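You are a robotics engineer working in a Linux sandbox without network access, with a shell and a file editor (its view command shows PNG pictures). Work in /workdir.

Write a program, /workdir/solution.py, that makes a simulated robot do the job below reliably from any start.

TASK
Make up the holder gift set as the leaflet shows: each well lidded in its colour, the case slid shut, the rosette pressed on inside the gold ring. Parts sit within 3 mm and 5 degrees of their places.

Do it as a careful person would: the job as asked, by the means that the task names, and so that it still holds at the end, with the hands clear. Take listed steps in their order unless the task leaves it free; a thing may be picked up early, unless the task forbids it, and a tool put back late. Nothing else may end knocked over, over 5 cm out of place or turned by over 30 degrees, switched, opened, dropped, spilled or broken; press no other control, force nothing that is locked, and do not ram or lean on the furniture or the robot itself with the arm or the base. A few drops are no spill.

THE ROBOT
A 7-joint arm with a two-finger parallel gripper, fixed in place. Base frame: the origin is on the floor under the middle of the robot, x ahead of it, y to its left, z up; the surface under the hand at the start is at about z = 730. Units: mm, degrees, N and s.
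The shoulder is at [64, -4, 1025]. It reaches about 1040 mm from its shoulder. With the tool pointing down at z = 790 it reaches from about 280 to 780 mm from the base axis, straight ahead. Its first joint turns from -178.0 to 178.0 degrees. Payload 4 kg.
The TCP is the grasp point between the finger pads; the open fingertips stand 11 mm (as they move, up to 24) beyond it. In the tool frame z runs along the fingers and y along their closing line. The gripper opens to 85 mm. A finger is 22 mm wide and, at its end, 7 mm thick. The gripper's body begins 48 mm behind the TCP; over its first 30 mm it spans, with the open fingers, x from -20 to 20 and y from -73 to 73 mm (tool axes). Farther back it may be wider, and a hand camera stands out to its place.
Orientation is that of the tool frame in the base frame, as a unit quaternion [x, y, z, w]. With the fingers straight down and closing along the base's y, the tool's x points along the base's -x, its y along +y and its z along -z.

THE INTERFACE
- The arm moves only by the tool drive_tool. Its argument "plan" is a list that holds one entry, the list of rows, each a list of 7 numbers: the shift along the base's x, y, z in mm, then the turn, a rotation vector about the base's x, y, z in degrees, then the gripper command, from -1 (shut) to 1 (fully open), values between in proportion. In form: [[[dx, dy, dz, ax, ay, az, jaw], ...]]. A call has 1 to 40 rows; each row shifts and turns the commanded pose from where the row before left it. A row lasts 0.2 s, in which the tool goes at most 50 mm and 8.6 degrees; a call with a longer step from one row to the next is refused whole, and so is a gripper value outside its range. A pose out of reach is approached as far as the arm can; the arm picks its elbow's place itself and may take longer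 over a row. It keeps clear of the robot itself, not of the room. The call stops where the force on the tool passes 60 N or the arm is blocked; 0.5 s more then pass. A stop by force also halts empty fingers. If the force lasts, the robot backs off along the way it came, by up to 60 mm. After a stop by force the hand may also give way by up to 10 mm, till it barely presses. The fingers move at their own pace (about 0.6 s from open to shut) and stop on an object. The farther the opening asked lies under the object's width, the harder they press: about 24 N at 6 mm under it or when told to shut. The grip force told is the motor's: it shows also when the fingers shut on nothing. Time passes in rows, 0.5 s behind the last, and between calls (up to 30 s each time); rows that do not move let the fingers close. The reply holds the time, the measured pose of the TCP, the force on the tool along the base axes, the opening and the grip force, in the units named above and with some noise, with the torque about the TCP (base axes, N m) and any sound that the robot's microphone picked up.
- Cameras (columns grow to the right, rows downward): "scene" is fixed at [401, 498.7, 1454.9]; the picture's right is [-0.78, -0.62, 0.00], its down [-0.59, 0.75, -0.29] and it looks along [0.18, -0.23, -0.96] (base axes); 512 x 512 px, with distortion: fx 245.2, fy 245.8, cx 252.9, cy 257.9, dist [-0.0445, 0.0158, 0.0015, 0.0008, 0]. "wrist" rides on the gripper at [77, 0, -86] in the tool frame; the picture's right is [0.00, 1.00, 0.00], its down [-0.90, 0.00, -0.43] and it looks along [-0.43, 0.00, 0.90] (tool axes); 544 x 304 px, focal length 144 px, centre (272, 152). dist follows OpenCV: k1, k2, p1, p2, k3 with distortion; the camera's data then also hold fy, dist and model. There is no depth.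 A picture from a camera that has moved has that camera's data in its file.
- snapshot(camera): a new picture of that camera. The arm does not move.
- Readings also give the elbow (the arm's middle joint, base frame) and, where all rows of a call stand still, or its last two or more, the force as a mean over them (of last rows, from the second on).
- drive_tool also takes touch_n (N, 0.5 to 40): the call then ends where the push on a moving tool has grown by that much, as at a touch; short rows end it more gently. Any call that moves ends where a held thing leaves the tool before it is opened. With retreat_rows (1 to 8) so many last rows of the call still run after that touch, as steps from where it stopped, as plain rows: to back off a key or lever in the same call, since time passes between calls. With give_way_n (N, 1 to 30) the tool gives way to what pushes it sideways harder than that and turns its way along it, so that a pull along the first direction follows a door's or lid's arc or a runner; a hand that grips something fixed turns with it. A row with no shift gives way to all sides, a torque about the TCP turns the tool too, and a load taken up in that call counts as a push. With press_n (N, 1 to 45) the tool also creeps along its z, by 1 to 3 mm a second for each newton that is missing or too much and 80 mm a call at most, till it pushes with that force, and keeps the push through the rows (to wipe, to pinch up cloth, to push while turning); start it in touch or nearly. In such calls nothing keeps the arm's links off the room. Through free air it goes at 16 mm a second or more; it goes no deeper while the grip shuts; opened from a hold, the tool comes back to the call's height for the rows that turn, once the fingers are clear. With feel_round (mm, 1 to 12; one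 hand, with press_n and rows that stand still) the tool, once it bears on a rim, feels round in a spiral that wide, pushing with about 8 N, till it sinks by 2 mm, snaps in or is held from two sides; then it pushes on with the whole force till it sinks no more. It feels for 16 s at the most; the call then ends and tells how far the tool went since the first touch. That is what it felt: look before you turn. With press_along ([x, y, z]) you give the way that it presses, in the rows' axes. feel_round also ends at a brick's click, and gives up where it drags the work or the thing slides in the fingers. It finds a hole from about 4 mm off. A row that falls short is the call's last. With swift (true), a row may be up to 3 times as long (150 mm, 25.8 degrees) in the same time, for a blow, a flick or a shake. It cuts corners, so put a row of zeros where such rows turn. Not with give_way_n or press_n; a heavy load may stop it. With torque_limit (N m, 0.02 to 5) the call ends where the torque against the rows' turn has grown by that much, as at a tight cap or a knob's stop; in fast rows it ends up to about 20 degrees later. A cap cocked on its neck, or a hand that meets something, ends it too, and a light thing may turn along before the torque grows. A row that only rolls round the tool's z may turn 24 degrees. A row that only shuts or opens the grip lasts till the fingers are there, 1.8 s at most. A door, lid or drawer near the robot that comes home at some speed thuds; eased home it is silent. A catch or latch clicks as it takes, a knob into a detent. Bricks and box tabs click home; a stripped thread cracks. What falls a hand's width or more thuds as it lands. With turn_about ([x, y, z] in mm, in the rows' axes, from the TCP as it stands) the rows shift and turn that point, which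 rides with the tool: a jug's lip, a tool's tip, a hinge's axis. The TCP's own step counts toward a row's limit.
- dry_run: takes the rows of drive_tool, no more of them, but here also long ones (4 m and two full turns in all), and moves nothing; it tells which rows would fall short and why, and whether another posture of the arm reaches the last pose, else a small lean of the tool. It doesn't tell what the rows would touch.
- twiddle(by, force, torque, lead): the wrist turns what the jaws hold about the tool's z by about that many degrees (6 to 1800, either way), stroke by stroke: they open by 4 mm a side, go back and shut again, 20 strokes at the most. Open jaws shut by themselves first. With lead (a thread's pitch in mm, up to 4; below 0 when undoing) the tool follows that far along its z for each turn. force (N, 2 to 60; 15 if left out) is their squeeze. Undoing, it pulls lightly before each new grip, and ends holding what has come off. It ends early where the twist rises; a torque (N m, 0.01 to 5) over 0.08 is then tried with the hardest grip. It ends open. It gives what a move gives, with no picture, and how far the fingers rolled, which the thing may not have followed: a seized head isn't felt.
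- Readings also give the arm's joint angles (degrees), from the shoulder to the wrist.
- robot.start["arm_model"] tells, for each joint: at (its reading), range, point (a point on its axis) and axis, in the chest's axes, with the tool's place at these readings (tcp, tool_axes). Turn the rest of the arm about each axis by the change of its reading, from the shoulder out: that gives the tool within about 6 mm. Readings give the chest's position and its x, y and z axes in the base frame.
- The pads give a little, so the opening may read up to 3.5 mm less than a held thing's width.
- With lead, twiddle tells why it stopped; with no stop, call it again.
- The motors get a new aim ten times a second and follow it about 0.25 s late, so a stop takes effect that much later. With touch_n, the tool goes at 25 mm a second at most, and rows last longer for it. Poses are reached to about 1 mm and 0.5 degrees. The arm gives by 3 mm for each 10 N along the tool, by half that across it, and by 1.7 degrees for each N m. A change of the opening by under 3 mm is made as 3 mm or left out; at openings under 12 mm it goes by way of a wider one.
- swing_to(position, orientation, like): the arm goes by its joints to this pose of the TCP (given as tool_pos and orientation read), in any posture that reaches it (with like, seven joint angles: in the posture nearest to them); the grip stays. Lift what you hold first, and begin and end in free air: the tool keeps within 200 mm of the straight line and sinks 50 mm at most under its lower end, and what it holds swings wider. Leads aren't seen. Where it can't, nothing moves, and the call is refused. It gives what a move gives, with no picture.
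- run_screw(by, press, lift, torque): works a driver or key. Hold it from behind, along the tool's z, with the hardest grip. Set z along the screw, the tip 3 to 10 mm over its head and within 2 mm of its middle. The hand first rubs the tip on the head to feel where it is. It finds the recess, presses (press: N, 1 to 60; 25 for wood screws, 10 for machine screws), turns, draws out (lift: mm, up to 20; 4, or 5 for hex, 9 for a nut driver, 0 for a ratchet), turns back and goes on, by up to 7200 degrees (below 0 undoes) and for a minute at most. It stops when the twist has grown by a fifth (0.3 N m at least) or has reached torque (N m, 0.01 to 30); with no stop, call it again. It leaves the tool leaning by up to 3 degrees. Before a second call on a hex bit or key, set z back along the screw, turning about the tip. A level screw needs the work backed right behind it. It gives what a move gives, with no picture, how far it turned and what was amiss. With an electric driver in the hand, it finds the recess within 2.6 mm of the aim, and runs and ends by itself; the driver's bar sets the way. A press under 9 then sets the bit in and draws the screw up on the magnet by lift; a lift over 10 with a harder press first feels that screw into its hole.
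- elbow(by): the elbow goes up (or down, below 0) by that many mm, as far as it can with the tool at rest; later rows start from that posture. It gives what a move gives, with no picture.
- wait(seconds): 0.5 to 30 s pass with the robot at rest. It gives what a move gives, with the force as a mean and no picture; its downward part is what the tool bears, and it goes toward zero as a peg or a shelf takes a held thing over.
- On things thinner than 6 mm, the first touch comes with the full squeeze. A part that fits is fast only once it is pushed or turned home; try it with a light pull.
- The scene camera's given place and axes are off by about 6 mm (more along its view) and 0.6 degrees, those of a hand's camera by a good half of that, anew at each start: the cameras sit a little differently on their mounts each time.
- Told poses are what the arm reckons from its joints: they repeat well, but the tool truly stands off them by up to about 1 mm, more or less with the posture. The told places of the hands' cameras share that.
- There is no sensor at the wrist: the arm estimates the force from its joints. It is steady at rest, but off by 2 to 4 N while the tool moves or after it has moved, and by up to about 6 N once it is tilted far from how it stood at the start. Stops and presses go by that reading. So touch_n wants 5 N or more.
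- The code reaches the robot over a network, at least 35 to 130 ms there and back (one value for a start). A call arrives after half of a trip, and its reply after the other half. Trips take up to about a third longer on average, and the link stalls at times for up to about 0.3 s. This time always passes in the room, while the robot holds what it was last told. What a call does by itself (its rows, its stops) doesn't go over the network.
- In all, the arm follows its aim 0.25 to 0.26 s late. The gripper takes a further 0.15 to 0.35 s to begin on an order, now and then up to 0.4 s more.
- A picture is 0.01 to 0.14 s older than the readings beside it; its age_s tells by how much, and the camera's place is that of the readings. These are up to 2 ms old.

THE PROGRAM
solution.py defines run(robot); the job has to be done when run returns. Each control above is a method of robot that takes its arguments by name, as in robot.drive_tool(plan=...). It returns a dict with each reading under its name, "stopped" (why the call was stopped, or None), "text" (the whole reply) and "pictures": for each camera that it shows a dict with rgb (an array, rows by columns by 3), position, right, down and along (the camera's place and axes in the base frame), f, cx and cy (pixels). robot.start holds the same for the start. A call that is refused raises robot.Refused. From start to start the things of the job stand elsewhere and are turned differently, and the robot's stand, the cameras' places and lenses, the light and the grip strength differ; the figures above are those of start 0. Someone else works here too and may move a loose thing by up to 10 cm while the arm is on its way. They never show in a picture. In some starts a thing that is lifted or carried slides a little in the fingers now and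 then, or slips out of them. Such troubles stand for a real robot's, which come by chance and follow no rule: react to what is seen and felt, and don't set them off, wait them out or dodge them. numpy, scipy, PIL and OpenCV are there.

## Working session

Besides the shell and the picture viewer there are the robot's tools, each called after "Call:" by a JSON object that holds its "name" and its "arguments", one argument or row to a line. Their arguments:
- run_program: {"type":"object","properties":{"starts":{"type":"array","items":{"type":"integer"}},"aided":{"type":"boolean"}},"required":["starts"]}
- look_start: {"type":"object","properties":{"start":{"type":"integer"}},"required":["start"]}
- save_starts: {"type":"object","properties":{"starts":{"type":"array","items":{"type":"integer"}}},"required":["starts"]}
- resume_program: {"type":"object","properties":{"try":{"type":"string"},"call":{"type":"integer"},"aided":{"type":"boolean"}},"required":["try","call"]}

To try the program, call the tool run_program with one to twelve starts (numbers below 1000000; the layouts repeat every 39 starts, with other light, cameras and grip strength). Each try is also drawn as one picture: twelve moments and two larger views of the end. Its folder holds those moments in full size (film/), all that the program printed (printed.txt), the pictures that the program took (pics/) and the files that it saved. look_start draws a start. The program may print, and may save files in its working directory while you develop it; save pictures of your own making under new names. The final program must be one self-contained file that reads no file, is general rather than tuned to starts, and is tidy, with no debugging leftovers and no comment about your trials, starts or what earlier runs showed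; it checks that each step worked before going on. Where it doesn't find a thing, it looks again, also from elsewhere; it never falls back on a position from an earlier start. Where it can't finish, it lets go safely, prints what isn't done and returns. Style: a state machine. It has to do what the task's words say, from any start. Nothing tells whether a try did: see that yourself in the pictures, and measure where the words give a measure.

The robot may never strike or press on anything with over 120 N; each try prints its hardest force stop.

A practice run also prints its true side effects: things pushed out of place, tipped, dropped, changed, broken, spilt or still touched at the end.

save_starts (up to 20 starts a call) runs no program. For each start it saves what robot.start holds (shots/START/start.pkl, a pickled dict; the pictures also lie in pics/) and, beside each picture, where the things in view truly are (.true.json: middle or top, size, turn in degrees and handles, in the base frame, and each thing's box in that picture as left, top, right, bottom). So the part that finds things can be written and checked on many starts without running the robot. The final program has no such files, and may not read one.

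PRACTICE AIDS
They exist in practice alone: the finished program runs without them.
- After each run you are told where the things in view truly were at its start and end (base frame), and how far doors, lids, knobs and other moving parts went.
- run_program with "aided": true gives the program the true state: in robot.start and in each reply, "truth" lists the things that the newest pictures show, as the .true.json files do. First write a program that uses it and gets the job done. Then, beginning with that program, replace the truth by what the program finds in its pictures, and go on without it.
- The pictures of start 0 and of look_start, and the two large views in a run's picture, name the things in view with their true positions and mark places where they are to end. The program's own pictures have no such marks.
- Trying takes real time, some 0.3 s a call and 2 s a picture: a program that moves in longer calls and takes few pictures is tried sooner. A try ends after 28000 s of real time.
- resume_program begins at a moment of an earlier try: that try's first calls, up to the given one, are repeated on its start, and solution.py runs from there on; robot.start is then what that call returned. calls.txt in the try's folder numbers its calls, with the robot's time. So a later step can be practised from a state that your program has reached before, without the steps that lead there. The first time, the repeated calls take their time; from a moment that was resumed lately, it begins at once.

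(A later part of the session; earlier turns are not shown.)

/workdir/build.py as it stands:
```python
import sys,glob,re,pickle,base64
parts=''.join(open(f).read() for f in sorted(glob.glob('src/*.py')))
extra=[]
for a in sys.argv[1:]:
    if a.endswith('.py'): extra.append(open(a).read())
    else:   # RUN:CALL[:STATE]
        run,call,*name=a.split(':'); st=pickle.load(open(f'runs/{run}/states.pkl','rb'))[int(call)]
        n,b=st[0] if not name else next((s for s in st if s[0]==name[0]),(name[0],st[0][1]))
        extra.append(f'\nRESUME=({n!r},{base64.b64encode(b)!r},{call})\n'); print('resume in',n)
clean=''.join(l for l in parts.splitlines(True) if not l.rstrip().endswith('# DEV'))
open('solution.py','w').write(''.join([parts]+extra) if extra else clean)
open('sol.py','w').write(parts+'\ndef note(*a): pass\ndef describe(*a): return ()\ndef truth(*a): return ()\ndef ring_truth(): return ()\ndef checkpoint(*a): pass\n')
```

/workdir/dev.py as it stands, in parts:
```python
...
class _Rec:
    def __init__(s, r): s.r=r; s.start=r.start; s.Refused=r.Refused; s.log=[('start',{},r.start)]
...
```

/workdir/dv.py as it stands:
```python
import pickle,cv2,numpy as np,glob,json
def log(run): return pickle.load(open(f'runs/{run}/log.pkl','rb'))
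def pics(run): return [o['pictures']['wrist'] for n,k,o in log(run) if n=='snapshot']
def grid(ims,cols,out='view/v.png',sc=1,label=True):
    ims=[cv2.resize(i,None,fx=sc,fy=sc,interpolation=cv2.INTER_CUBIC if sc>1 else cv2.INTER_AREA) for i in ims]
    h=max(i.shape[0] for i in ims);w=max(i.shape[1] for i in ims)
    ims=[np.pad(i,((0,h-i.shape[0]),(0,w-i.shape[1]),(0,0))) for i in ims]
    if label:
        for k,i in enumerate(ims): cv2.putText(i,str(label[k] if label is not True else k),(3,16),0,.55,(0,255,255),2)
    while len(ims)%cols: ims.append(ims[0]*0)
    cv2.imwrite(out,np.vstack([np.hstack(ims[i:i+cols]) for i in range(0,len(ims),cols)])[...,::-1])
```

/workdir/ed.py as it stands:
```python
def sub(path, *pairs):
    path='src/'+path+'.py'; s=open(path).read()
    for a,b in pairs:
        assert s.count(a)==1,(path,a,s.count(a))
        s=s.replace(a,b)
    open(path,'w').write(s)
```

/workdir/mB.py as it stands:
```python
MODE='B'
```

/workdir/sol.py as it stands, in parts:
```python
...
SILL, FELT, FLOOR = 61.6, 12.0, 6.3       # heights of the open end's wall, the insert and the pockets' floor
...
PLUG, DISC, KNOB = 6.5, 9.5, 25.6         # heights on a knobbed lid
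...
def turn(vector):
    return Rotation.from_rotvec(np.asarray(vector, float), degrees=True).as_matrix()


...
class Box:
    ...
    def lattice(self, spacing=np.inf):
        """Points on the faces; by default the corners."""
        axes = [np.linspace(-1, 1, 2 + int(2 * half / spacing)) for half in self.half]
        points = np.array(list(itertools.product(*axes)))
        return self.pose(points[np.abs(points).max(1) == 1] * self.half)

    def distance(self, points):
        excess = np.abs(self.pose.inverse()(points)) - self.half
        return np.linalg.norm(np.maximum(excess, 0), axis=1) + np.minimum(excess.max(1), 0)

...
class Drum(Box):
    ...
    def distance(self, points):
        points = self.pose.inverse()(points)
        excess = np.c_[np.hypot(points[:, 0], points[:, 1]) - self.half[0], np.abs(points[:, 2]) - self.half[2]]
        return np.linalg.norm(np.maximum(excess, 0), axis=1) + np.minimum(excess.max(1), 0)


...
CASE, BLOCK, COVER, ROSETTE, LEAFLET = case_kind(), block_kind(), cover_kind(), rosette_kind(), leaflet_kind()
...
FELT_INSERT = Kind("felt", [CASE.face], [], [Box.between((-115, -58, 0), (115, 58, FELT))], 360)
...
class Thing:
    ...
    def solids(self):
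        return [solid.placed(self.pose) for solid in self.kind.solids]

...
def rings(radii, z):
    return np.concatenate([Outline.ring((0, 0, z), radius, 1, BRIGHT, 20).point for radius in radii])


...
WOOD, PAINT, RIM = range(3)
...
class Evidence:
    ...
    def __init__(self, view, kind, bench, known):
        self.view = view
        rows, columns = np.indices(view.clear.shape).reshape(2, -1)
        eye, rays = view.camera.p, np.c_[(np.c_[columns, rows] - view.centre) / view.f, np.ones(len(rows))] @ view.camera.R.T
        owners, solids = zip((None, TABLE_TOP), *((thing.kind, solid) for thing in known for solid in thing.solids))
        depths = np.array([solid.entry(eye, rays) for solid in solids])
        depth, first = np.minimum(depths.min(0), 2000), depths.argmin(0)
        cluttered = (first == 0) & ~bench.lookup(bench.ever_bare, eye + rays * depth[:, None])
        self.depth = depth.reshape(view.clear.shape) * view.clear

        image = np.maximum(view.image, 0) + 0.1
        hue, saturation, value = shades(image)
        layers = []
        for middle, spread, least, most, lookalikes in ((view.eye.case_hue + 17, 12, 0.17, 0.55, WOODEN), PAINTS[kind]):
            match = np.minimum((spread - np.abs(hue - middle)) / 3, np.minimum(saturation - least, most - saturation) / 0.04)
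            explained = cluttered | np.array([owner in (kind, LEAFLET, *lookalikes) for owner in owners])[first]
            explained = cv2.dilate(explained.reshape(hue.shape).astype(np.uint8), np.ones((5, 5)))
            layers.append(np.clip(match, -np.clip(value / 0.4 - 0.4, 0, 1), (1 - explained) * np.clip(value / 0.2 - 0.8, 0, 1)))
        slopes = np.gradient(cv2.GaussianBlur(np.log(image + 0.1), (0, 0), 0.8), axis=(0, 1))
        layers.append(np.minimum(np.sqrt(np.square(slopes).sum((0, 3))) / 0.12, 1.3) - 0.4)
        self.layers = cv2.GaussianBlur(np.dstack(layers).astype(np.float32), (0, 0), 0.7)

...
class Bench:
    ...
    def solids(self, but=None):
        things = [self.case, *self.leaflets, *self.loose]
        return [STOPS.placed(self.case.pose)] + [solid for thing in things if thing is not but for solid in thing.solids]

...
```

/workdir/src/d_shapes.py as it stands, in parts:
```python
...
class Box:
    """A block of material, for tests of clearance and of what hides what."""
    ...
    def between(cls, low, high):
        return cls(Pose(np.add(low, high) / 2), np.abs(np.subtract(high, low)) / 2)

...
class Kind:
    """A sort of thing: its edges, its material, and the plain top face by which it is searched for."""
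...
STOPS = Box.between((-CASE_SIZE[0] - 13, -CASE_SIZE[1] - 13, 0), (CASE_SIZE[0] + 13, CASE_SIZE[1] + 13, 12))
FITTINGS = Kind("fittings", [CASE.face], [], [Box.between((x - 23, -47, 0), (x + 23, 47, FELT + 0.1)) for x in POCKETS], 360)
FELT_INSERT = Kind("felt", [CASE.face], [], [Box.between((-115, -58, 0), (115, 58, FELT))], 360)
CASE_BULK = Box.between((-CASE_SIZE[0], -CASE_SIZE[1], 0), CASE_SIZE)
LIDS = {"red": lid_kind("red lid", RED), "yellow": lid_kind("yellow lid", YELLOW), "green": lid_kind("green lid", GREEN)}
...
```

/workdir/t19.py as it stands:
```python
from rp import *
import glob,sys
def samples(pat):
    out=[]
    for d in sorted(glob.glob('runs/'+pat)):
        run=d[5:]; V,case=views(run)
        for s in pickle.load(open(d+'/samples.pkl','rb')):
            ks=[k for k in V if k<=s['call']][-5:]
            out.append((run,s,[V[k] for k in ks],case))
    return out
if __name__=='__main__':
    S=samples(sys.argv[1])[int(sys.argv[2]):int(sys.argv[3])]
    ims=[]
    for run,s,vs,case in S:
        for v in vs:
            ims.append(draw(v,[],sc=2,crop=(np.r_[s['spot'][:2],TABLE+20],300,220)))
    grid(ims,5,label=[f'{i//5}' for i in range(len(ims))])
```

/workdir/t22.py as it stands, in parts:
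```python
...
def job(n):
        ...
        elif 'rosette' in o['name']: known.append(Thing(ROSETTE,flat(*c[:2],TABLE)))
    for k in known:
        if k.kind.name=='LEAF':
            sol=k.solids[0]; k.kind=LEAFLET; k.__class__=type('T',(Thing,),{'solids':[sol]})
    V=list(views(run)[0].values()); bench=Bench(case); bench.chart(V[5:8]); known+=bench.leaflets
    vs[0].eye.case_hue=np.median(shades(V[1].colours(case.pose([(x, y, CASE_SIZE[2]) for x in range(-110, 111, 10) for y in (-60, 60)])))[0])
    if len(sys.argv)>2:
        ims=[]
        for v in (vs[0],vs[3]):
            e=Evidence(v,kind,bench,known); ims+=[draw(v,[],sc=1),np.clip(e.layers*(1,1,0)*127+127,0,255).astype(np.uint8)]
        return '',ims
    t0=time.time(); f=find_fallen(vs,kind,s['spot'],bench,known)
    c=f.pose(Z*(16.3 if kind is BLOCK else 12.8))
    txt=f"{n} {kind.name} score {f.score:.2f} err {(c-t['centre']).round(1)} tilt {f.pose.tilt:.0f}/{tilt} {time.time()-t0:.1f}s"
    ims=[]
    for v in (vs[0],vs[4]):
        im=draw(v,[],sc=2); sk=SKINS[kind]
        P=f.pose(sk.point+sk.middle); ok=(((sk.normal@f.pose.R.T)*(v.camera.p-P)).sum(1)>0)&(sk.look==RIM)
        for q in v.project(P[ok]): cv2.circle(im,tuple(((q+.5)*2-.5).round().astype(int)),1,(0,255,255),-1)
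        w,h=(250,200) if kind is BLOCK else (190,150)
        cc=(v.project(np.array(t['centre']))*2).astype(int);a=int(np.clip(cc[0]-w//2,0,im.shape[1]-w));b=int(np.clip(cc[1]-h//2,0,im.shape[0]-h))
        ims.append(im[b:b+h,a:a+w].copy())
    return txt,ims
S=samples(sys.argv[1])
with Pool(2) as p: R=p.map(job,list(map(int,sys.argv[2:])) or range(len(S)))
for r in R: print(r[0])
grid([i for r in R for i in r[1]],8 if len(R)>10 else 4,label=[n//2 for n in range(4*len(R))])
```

```bash
cd /workdir && python3 - <<'E'
from ed import sub
sub('f_strays',('''        wobble = chance.normal(size=(len(places), brood, 6)) * (np.arange(brood) > 0)[:, None]
''','''        wobble = chance.normal(size=(len(places), brood, 6)) * np.linspace(0, 2, brood)[:, None]
'''),
('''        if kind is BLOCK:         # its outline alone hardly tells which side the wells are on
            turns = turns @ turn(np.outer(chance.choice((0, 90, 180, 270), len(turns), p=(0.85, 0.05, 0.05, 0.05)), X))
''','''        turns[1::5] = turns[1::5] @ chance.choice(QUARTER_TURNS, len(turns[1::5]))
'''),
("brood = min(6000 // len(places), 150)","brood = min(1500 // len(places), 30) * 5"),
("np.r_[180, np.geomspace(30, 1, 13)], np.geomspace(300, 3, 14).astype(int))","np.r_[180, np.geomspace(25, 1, 15)], np.geomspace(300, 4, 16).astype(int))"),
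("np.geomspace(10, 0.5, 14)","np.geomspace(8, 0.5, 16)"),
("[:600]]","[:1500:5]]"),
("WOODEN = (","QUARTER_TURNS = Rotation.create_group(\"O\").as_matrix()\nWOODEN = ("),
("np.random.default_rng(0)","np.random.default_rng(SEED)"),
("WOOD, PAINT, RIM = range(3)\n","WOOD, PAINT, RIM = range(3)\nimport os; SEED=int(os.environ.get('SEED',0))  # DEV\n"))
E
python3 build.py dev.py exp16.py mB.py; for s in 0 1 2; do SEED=$s OMP_NUM_THREADS=1 python3 t22.py '057*' | head -5 ; done;  OMP_NUM_THREADS=1 python3 t22.py '058*' | cut -c1-60 | grep -E '^(1|5|10|11|18) '
```

```text
0 block score 0.35 err [-7.2  4.8  8.8] tilt 11/72 13.1s
1 block score 0.52 err [-0.4 -0.1  4.3] tilt 52/53 12.7s
2 block score 0.18 err [-7.2 -4.2  6.3] tilt 170/90 12.9s
3 block score 1.02 err [ 0.2 -0.6  1.1] tilt 1/0 12.8s
4 block score 0.38 err [ 1.2 -2.   0.9] tilt 92/90 13.2s
0 block score 0.36 err [-11.    6.7   7.4] tilt 10/72 13.0s
1 block score 0.53 err [0.1 0.  4.3] tilt 52/53 12.9s
2 block score 0.18 err [-6.2 -4.   5.1] tilt 174/90 13.0s
3 block score 1.02 err [ 0.3 -0.2  1.2] tilt 0/0 13.0s
4 block score 0.38 err [ 0.4 -2.1  1.7] tilt 90/90 13.3s
0 block score 0.35 err [-9.3  5.  14.4] tilt 13/72 14.2s
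1 block score 0.52 err [-0.6  0.1  4.4] tilt 53/53 13.4s
2 block score 0.18 err [-4.7 -4.2  4.7] tilt 178/90 13.4s
3 block score 1.02 err [ 0.3 -0.6  1.2] tilt 1/0 13.8s
4 block score 0.38 err [ 0.1 -1.7  1.9] tilt 91/90 13.7s
1 yellow lid score 0.13 err [-0.  -0.6 -1. ] tilt 169/169 7.
5 red lid score 0.09 err [ 110.8 -117.8  -30.2] tilt 175/50 
10 green lid score 0.06 err [-12.1  36.1 -28.2] tilt 179/59 
11 green lid score 0.49 err [-5.7 -7.2  2.5] tilt 18/61 7.9s
18 green lid score 0.11 err [-2.9  4.5 -6.9] tilt 178/170 7.
```

```bash
cd /workdir && sed -i 's/for v in (vs\[0\],vs\[3\]):/for v in (vs[0],vs[1],vs[3],vs[4]):/; s/ims+=\[draw(v,\[\],sc=1),np.clip(e.layers\*(1,1,0)\*127+127,0,255).astype(np.uint8)\]/cc=int(np.clip(v.project(np.array(t["centre"]))[0]-130,0,284)); ims+=[i[:200,cc:cc+260] for i in (draw(v,[],sc=1),np.clip(e.layers*127+127,0,255).astype(np.uint8))]/; s/range(4\*len(R))/range(8*len(R))/' t22.py && python3 t22.py '057*' 0; cp view/v.png view/b.png; python3 t22.py '058*' 11; python3 -c "
import cv2,numpy as np
cv2.imwrite('view/v.png',np.vstack([cv2.imread('view/b.png'),cv2.imread('view/v.png')]))"
```

```text
(no output)
```

View /workdir/view/v.png

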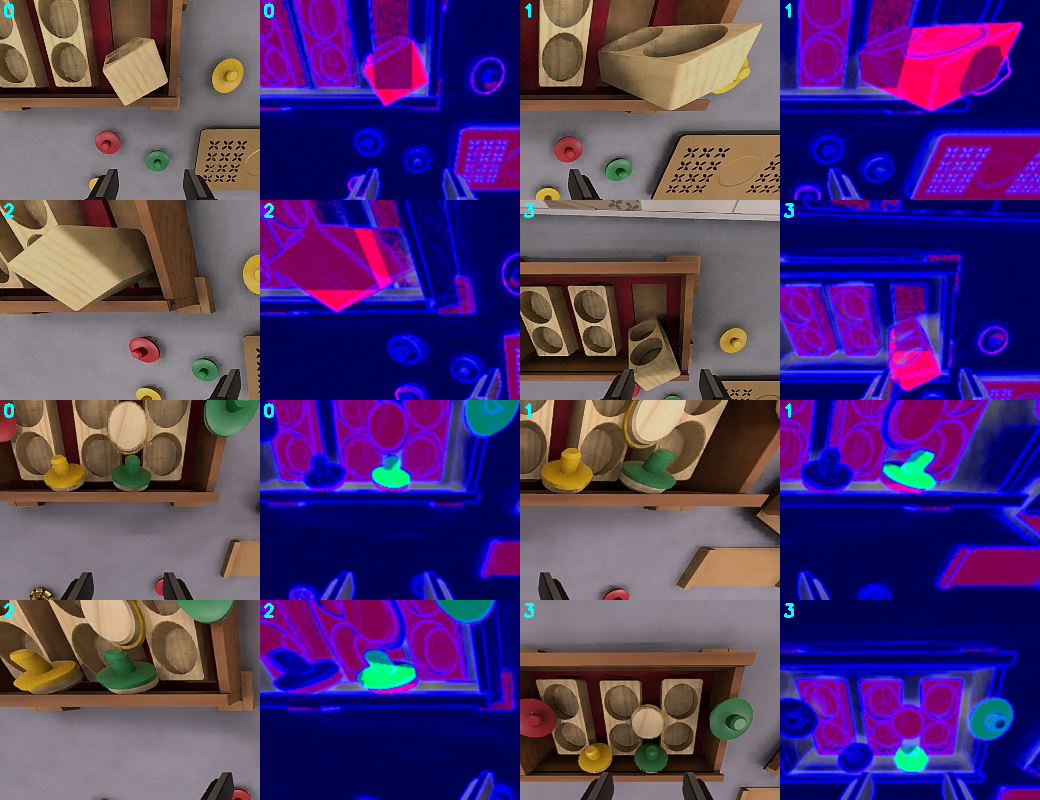

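```bash
cd /workdir && python3 - <<'E'
from ed import sub
sub('f_strays',('''for thing in known if thing.kind in (CASE, FELT_INSERT) for solid in thing.solids]
''','''for thing in known if thing.kind in (CASE, FELT_INSERT, BLOCK)
                           for solid in thing.solids if solid.distance(centre[None])[0] < 250]
'''),
('''        rims = (skin.point[skin.look == RIM][::2] @ turns.transpose(0, 2, 1) + places[:, None]).reshape(-1, 3)
        sunk = -np.min([wall.distance(rims) for wall in walls], axis=0).reshape(len(places), -1).min(1)
''','''        hull = (skin.hull @ turns.transpose(0, 2, 1) + places[:, None]).reshape(-1, 3)
        sunk = -np.min([wall.distance(hull) for wall in walls], axis=0).reshape(len(places), -1).min(1)
'''),
('''    def __init__(self, middle, face, patches):
        self.middle, self.face = middle, face
''','''    def __init__(self, middle, face, hull, patches):
        self.middle, self.face, self.hull = middle, face, hull - middle
'''),
("4 * half[0] * half[1], patches","4 * half[0] * half[1], BLOCK.solids[0].lattice(30), patches"),
("np.pi * 21 ** 2, [","np.pi * 21 ** 2, rings([20], 8), ["))
E
python3 build.py dev.py exp16.py mB.py; for s in 0 1; do SEED=$s OMP_NUM_THREADS=1 python3 t22.py '057*' | head -5 ; done;  OMP_NUM_THREADS=1 python3 t22.py '058*' | cut -c1-60
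```

```text
0 block score 0.35 err [-11.7   6.7   8.1] tilt 10/72 13.1s
1 block score 0.52 err [-0.3  0.1  4.3] tilt 52/53 12.9s
2 block score 0.18 err [-5.1 -4.1  5.3] tilt 178/90 11.3s
3 block score 1.02 err [ 0.2 -0.7  1.2] tilt 0/0 11.8s
4 block score 0.38 err [-0.4 -1.8  2. ] tilt 90/90 11.6s
0 block score 0.36 err [-9.9  3.5 11.9] tilt 9/72 12.4s
1 block score 0.52 err [-0.3 -0.4  4.3] tilt 52/53 12.0s
2 block score 0.18 err [-4.7 -3.7  5.6] tilt 178/90 12.1s
3 block score 1.02 err [ 0.2 -0.6  1.1] tilt 1/0 11.8s
4 block score 0.37 err [ 0.8 -2.3  1.5] tilt 87/90 11.9s
0 red lid score 0.67 err [-0.  -0.1  0.4] tilt 2/0 8.5s
1 yellow lid score 0.12 err [ 0.1 -1.  -0.7] tilt 171/169 7.
2 green lid score 0.34 err [-0.7 -0.2  1.5] tilt 83/80 8.6s
3 yellow lid score 0.46 err [-0.2 -1.2 -1. ] tilt 135/136 8.
4 green lid score 0.33 err [-0.9 -1.1  1.9] tilt 80/75 7.6s
5 red lid score 0.05 err [ 0.7 -4.7  8.8] tilt 25/50 7.5s
6 red lid score 0.60 err [1.  0.2 0. ] tilt 31/36 9.1s
7 yellow lid score 0.26 err [ 1.2  0.9 -0.7] tilt 175/180 8.
8 green lid score 0.83 err [ 1.2 -0.2  0.7] tilt 1/0 7.8s
9 yellow lid score 0.67 err [0.9 0.3 0.1] tilt 57/59 8.8s
10 green lid score 0.12 err [-145.2  -99.3  -42.1] tilt 0/59
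11 green lid score 0.48 err [ 0.3 -1.1  0.1] tilt 64/61 7.9s
12 red lid score 0.20 err [ 0.3 -1.6  0. ] tilt 131/135 7.5s
13 yellow lid score 0.38 err [ 0.3 -0.6 -0.4] tilt 130/135 8
14 green lid score 0.53 err [ 1.  -0.2 -1.8] tilt 138/136 8.
15 yellow lid score 0.36 err [ 0.3  0.  -0.8] tilt 132/135 7
16 green lid score 0.37 err [0.8 0.5 0.5] tilt 77/74 8.0s
17 red lid score 0.39 err [ 1.3  1.4 -2.9] tilt 178/180 7.8s
18 green lid score 0.09 err [-1.8  1.4 -0.4] tilt 172/170 7.
19 yellow lid score 0.02 err [-30.7 -44.8   1.2] tilt 14/0 7
20 yellow lid score 0.19 err [-1.   1.  -0.3] tilt 88/82 7.4
21 green lid score 0.05 err [-72.3  10.1  -2.5] tilt 140/0 8
22 red lid score 0.18 err [-2.2  0.1  0.7] tilt 92/90 7.4s
```

```bash
cd /workdir && sed -i 's/for v in (vs\[0\],vs\[4\]):/for v in ((vs[0],vs[4]) if len(S)>2 else (vs[0],vs[1],vs[3],vs[4])):/; s/^S=samples(sys.argv\[1\])/S=samples(sys.argv[1])[:int(os.environ.get("N",99))]/' t22.py && N=2 python3 t22.py '057*'
```

```text
0 block score 0.35 err [-11.7   6.7   8.1] tilt 10/72 21.6s
1 block score 0.52 err [-0.3  0.1  4.3] tilt 52/53 21.4s
```

View /workdir/view/v.png

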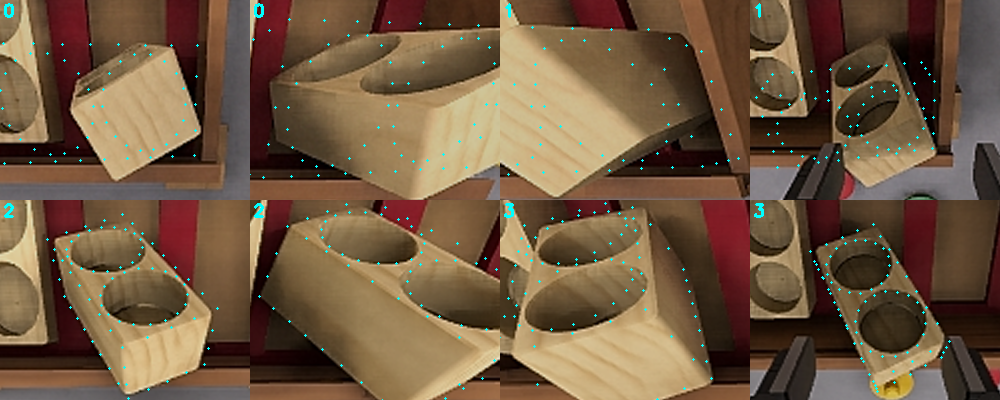

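```bash
cd /workdir && python3 - <<'E'
from ed import sub
sub('f_strays',('''        layers.append(np.minimum(np.sqrt(np.square(slopes).sum((0, 3))) / 0.12, 1.3) - 0.4)
''','''        steepness = np.minimum(np.sqrt(np.square(slopes).sum((0, 3))) / 0.12, 1.3)
        layers.append(steepness - cv2.GaussianBlur(steepness, (0, 0), 6) - 0.1)
'''))
s=open('src/d_shapes.py').read()
i=s.index('FITTINGS ='); j=s.index('CASE_BULK =')
s=s[:i]+'''FITTINGS = Kind("pocket floors", [CASE.face], [], [Box.between((-113, -55, 0), (113, 55, FLOOR))], 360)
FELT_INSERT = Kind("felt", [CASE.face], [], [Box.between((x - 11, -55, 0), (x + 11, 55, FELT)) for x in (-105, -35, 35, 105)] +
                   [Box.between((-113, y - 4, 0), (113, y + 4, FELT)) for y in (-51.5, 51.5)], 360)
'''+s[j:]
open('src/d_shapes.py','w').write(s)
sub('f_strays',("(CASE, FELT_INSERT, BLOCK)","(CASE, FITTINGS, FELT_INSERT, BLOCK)"))
E
python3 build.py dev.py exp16.py mB.py; for s in 0 1; do SEED=$s OMP_NUM_THREADS=1 python3 t22.py '057*' | head -5 ; done;  OMP_NUM_THREADS=1 python3 t22.py '058*' | cut -c1-60 | grep -vE '^(0|5|8|10|19|21) '
```

```text
0 block score 0.33 err [ 0.7 -1.8 -0.8] tilt 73/72 13.1s
1 block score 0.40 err [-0.2 -0.5 -0.1] tilt 53/53 12.5s
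2 block score 0.12 err [-5.8 -4.   4.9] tilt 177/90 13.1s
3 block score 0.77 err [ 0.2 -0.6  1.1] tilt 1/0 13.0s
4 block score 0.29 err [ 0.5 -1.8  1.5] tilt 89/90 13.3s
0 block score 0.32 err [ 0.6 -1.9 -0.8] tilt 73/72 13.6s
1 block score 0.40 err [-0.4 -0.4  0.5] tilt 54/53 13.5s
2 block score 0.12 err [-4.9 -4.2  4.8] tilt 176/90 13.8s
3 block score 0.77 err [ 0.1 -0.5  1.1] tilt 0/0 13.2s
4 block score 0.29 err [ 0.9 -2.1  1.3] tilt 88/90 13.7s
1 yellow lid score 0.01 err [-89.3  40.5  44.7] tilt 14/169 
2 green lid score 0.32 err [-0.5 -0.2  1.3] tilt 83/80 8.9s
3 yellow lid score 0.42 err [-0.7 -0.9 -1. ] tilt 133/136 9.
4 green lid score 0.31 err [-0.6 -0.9  1.7] tilt 79/75 8.4s
6 red lid score 0.54 err [ 0.1  0.3 -0.5] tilt 28/36 9.1s
7 yellow lid score 0.20 err [ 0.5 -0.5 -1.1] tilt 175/180 9.
9 yellow lid score 0.60 err [ 1.   0.2 -0. ] tilt 56/59 9.2s
11 green lid score 0.42 err [-0.1 -0.7  0.5] tilt 64/61 8.7s
12 red lid score 0.17 err [ 0.4 -1.2 -0. ] tilt 131/135 8.9s
13 yellow lid score 0.34 err [ 0.3 -0.5 -0.3] tilt 132/135 8
14 green lid score 0.50 err [ 0.8 -0.3 -1.3] tilt 138/136 9.
15 yellow lid score 0.33 err [-0.3 -0.  -0.5] tilt 131/135 8
16 green lid score 0.34 err [0.6 0.5 0.4] tilt 78/74 8.7s
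17 red lid score 0.35 err [ 0.7  0.2 -2.3] tilt 174/180 8.5s
18 green lid score 0.00 err [ 145.2 -142.5  -35.5] tilt 160/
20 yellow lid score 0.19 err [-1.3  1.4  0.2] tilt 88/82 9.0
22 red lid score 0.18 err [-2.1 -0.3  0.2] tilt 89/90 8.7s
```

```bash
cd /workdir && python3 - <<'E'
from ed import sub
sub('f_strays',("(130, 40, 0.2, 2, ())","(115, 55, 0.15, 2, ())"),
("(8, 20.5, 1, 0, 4, PAINT, 20), (PLUG, 20, 0.6, -0.8, 2, PAINT, 20)","(8, 21, 1, 0, 5, PAINT, 20), (PLUG, 20.5, 0.7, -0.7, 3, PAINT, 20)"),
("(DISC, 21, 0, 1, 3, RIM), (0, 18.5, 0, -1, 3, RIM))","(DISC, 21, 0, 1, 4, RIM), (0, 18.5, 0, -1, 4, RIM))"),
("        slopes = np.gradient(","        layers[PAINT] = np.maximum(layers[PAINT], cv2.dilate(layers[PAINT], np.ones((3, 3))) - 0.6)\n        slopes = np.gradient("))
E
python3 build.py dev.py exp16.py mB.py; OMP_NUM_THREADS=1 python3 t22.py '058*' | cut -c1-60 | grep -vE '^(0|5|8|10) '; python3 t22.py '058*' 1 18
```

```text
1 yellow lid score 0.12 err [-0.2 -1.9  0.2] tilt 176/169 8.
2 green lid score 0.42 err [ 0.8 -1.3  2.4] tilt 74/80 8.7s
3 yellow lid score 0.47 err [-0.6 -1.  -0.9] tilt 133/136 8.
4 green lid score 0.41 err [ 0.2 -1.8  2.5] tilt 73/75 8.0s
6 red lid score 0.58 err [ 0.8  0.8 -0.1] tilt 30/36 8.4s
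7 yellow lid score 0.24 err [ 0.8 -1.8 -1.5] tilt 171/180 9.
9 yellow lid score 0.63 err [0.9 0.1 1.2] tilt 57/59 8.8s
11 green lid score 0.51 err [ 0.7 -0.8  0.2] tilt 60/61 9.0s
12 red lid score 0.21 err [ 0.4 -1.2  0.3] tilt 131/135 8.6s
13 yellow lid score 0.42 err [-0.  -0.4 -0.9] tilt 131/135 9
14 green lid score 0.58 err [ 1.1 -0.4 -1.4] tilt 136/136 8.
15 yellow lid score 0.40 err [ 0.2 -0.1 -0.5] tilt 131/135 9
16 green lid score 0.41 err [ 1.3 -0.1  0.9] tilt 72/74 8.6s
17 red lid score 0.38 err [-0.4  1.  -1.3] tilt 173/180 8.6s
18 green lid score 0.08 err [-2.8  1.6  0.4] tilt 169/170 9.
19 yellow lid score 0.01 err [-28.3 -33.5  -3.3] tilt 157/0 
20 yellow lid score 0.24 err [-1.1  0.5  0.3] tilt 84/82 9.0
21 green lid score 0.02 err [ 113.2 -263.7  -29.6] tilt 130/
22 red lid score 0.22 err [-1.6 -0.   0.2] tilt 92/90 8.9s
```

View /workdir/view/v.png

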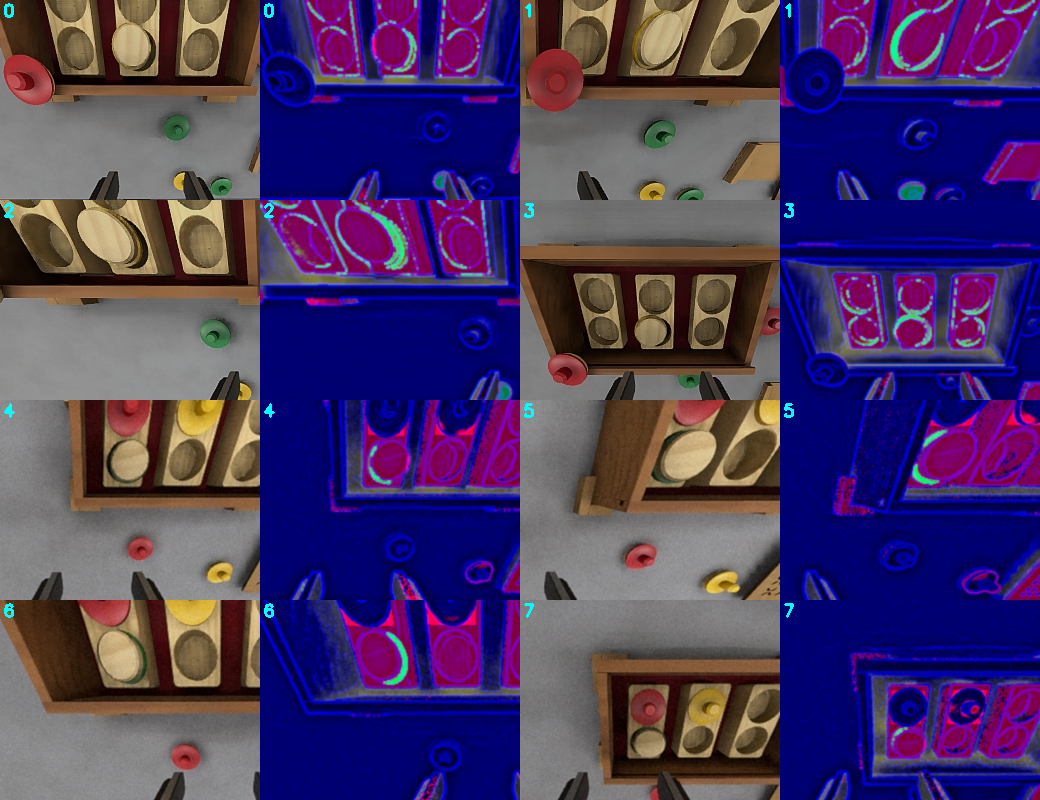

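```bash
cd /workdir && python3 - <<'E'
from rp import *
s=log('056_start11')[0][2]
m=s['arm_model']
print(m if not isinstance(m,dict) else {k:v for k,v in m.items()})
import glob
J=np.array([o['joint angles'] if 'joint angles' in o else o.get('joint_angles') for d in glob.glob('runs/056*') for n,k,o in log(d[5:]) if 'tool_pos' in o])
print(J.min(0),J.max(0))
E
```

```text
{'at': [1.33, 15.74, -32.32, 85.46, 8.48, 81.23, 145.93], 'range': [[-175.0, 175.0], [-126.0, 126.0], [-175.0, 175.0], [2.0, 145.0], [-175.0, 175.0], [-117.0, 117.0], [-175.0, 175.0]], 'point': [[60.0, 0.0, -128.4], [60.1, -5.4, 0.0], [117.3, -10.4, 202.5], [171.0, -3.8, 405.9], [338.4, 116.6, 375.1], [425.2, 175.3, 358.9], [425.1, 175.3, 191.5]], 'axis': [[0.0, 0.0, 1.0], [-0.0233, 0.9997, 0.0], [-0.2712, -0.0063, -0.9625], [-0.5341, 0.8329, 0.1451], [-0.8197, -0.5522, 0.1524], [-0.5588, 0.8293, -0.0007], [-0.0004, 0.0005, 1.0]], 'slides': [False, False, False, False, False, False, False], 'tcp': [425.2, 175.2, 49.4], 'tool_axes': [[-1.0, 0.0017, -0.0004], [0.0017, 1.0, -0.0005], [0.0004, -0.0005, -1.0]]}
[ -58.3    6.3  -92.6   22.8  -44.8  -19.7 -155.1] [ 87.9  85.3  29.3 142.1 113.8  95.3 145.9]
```

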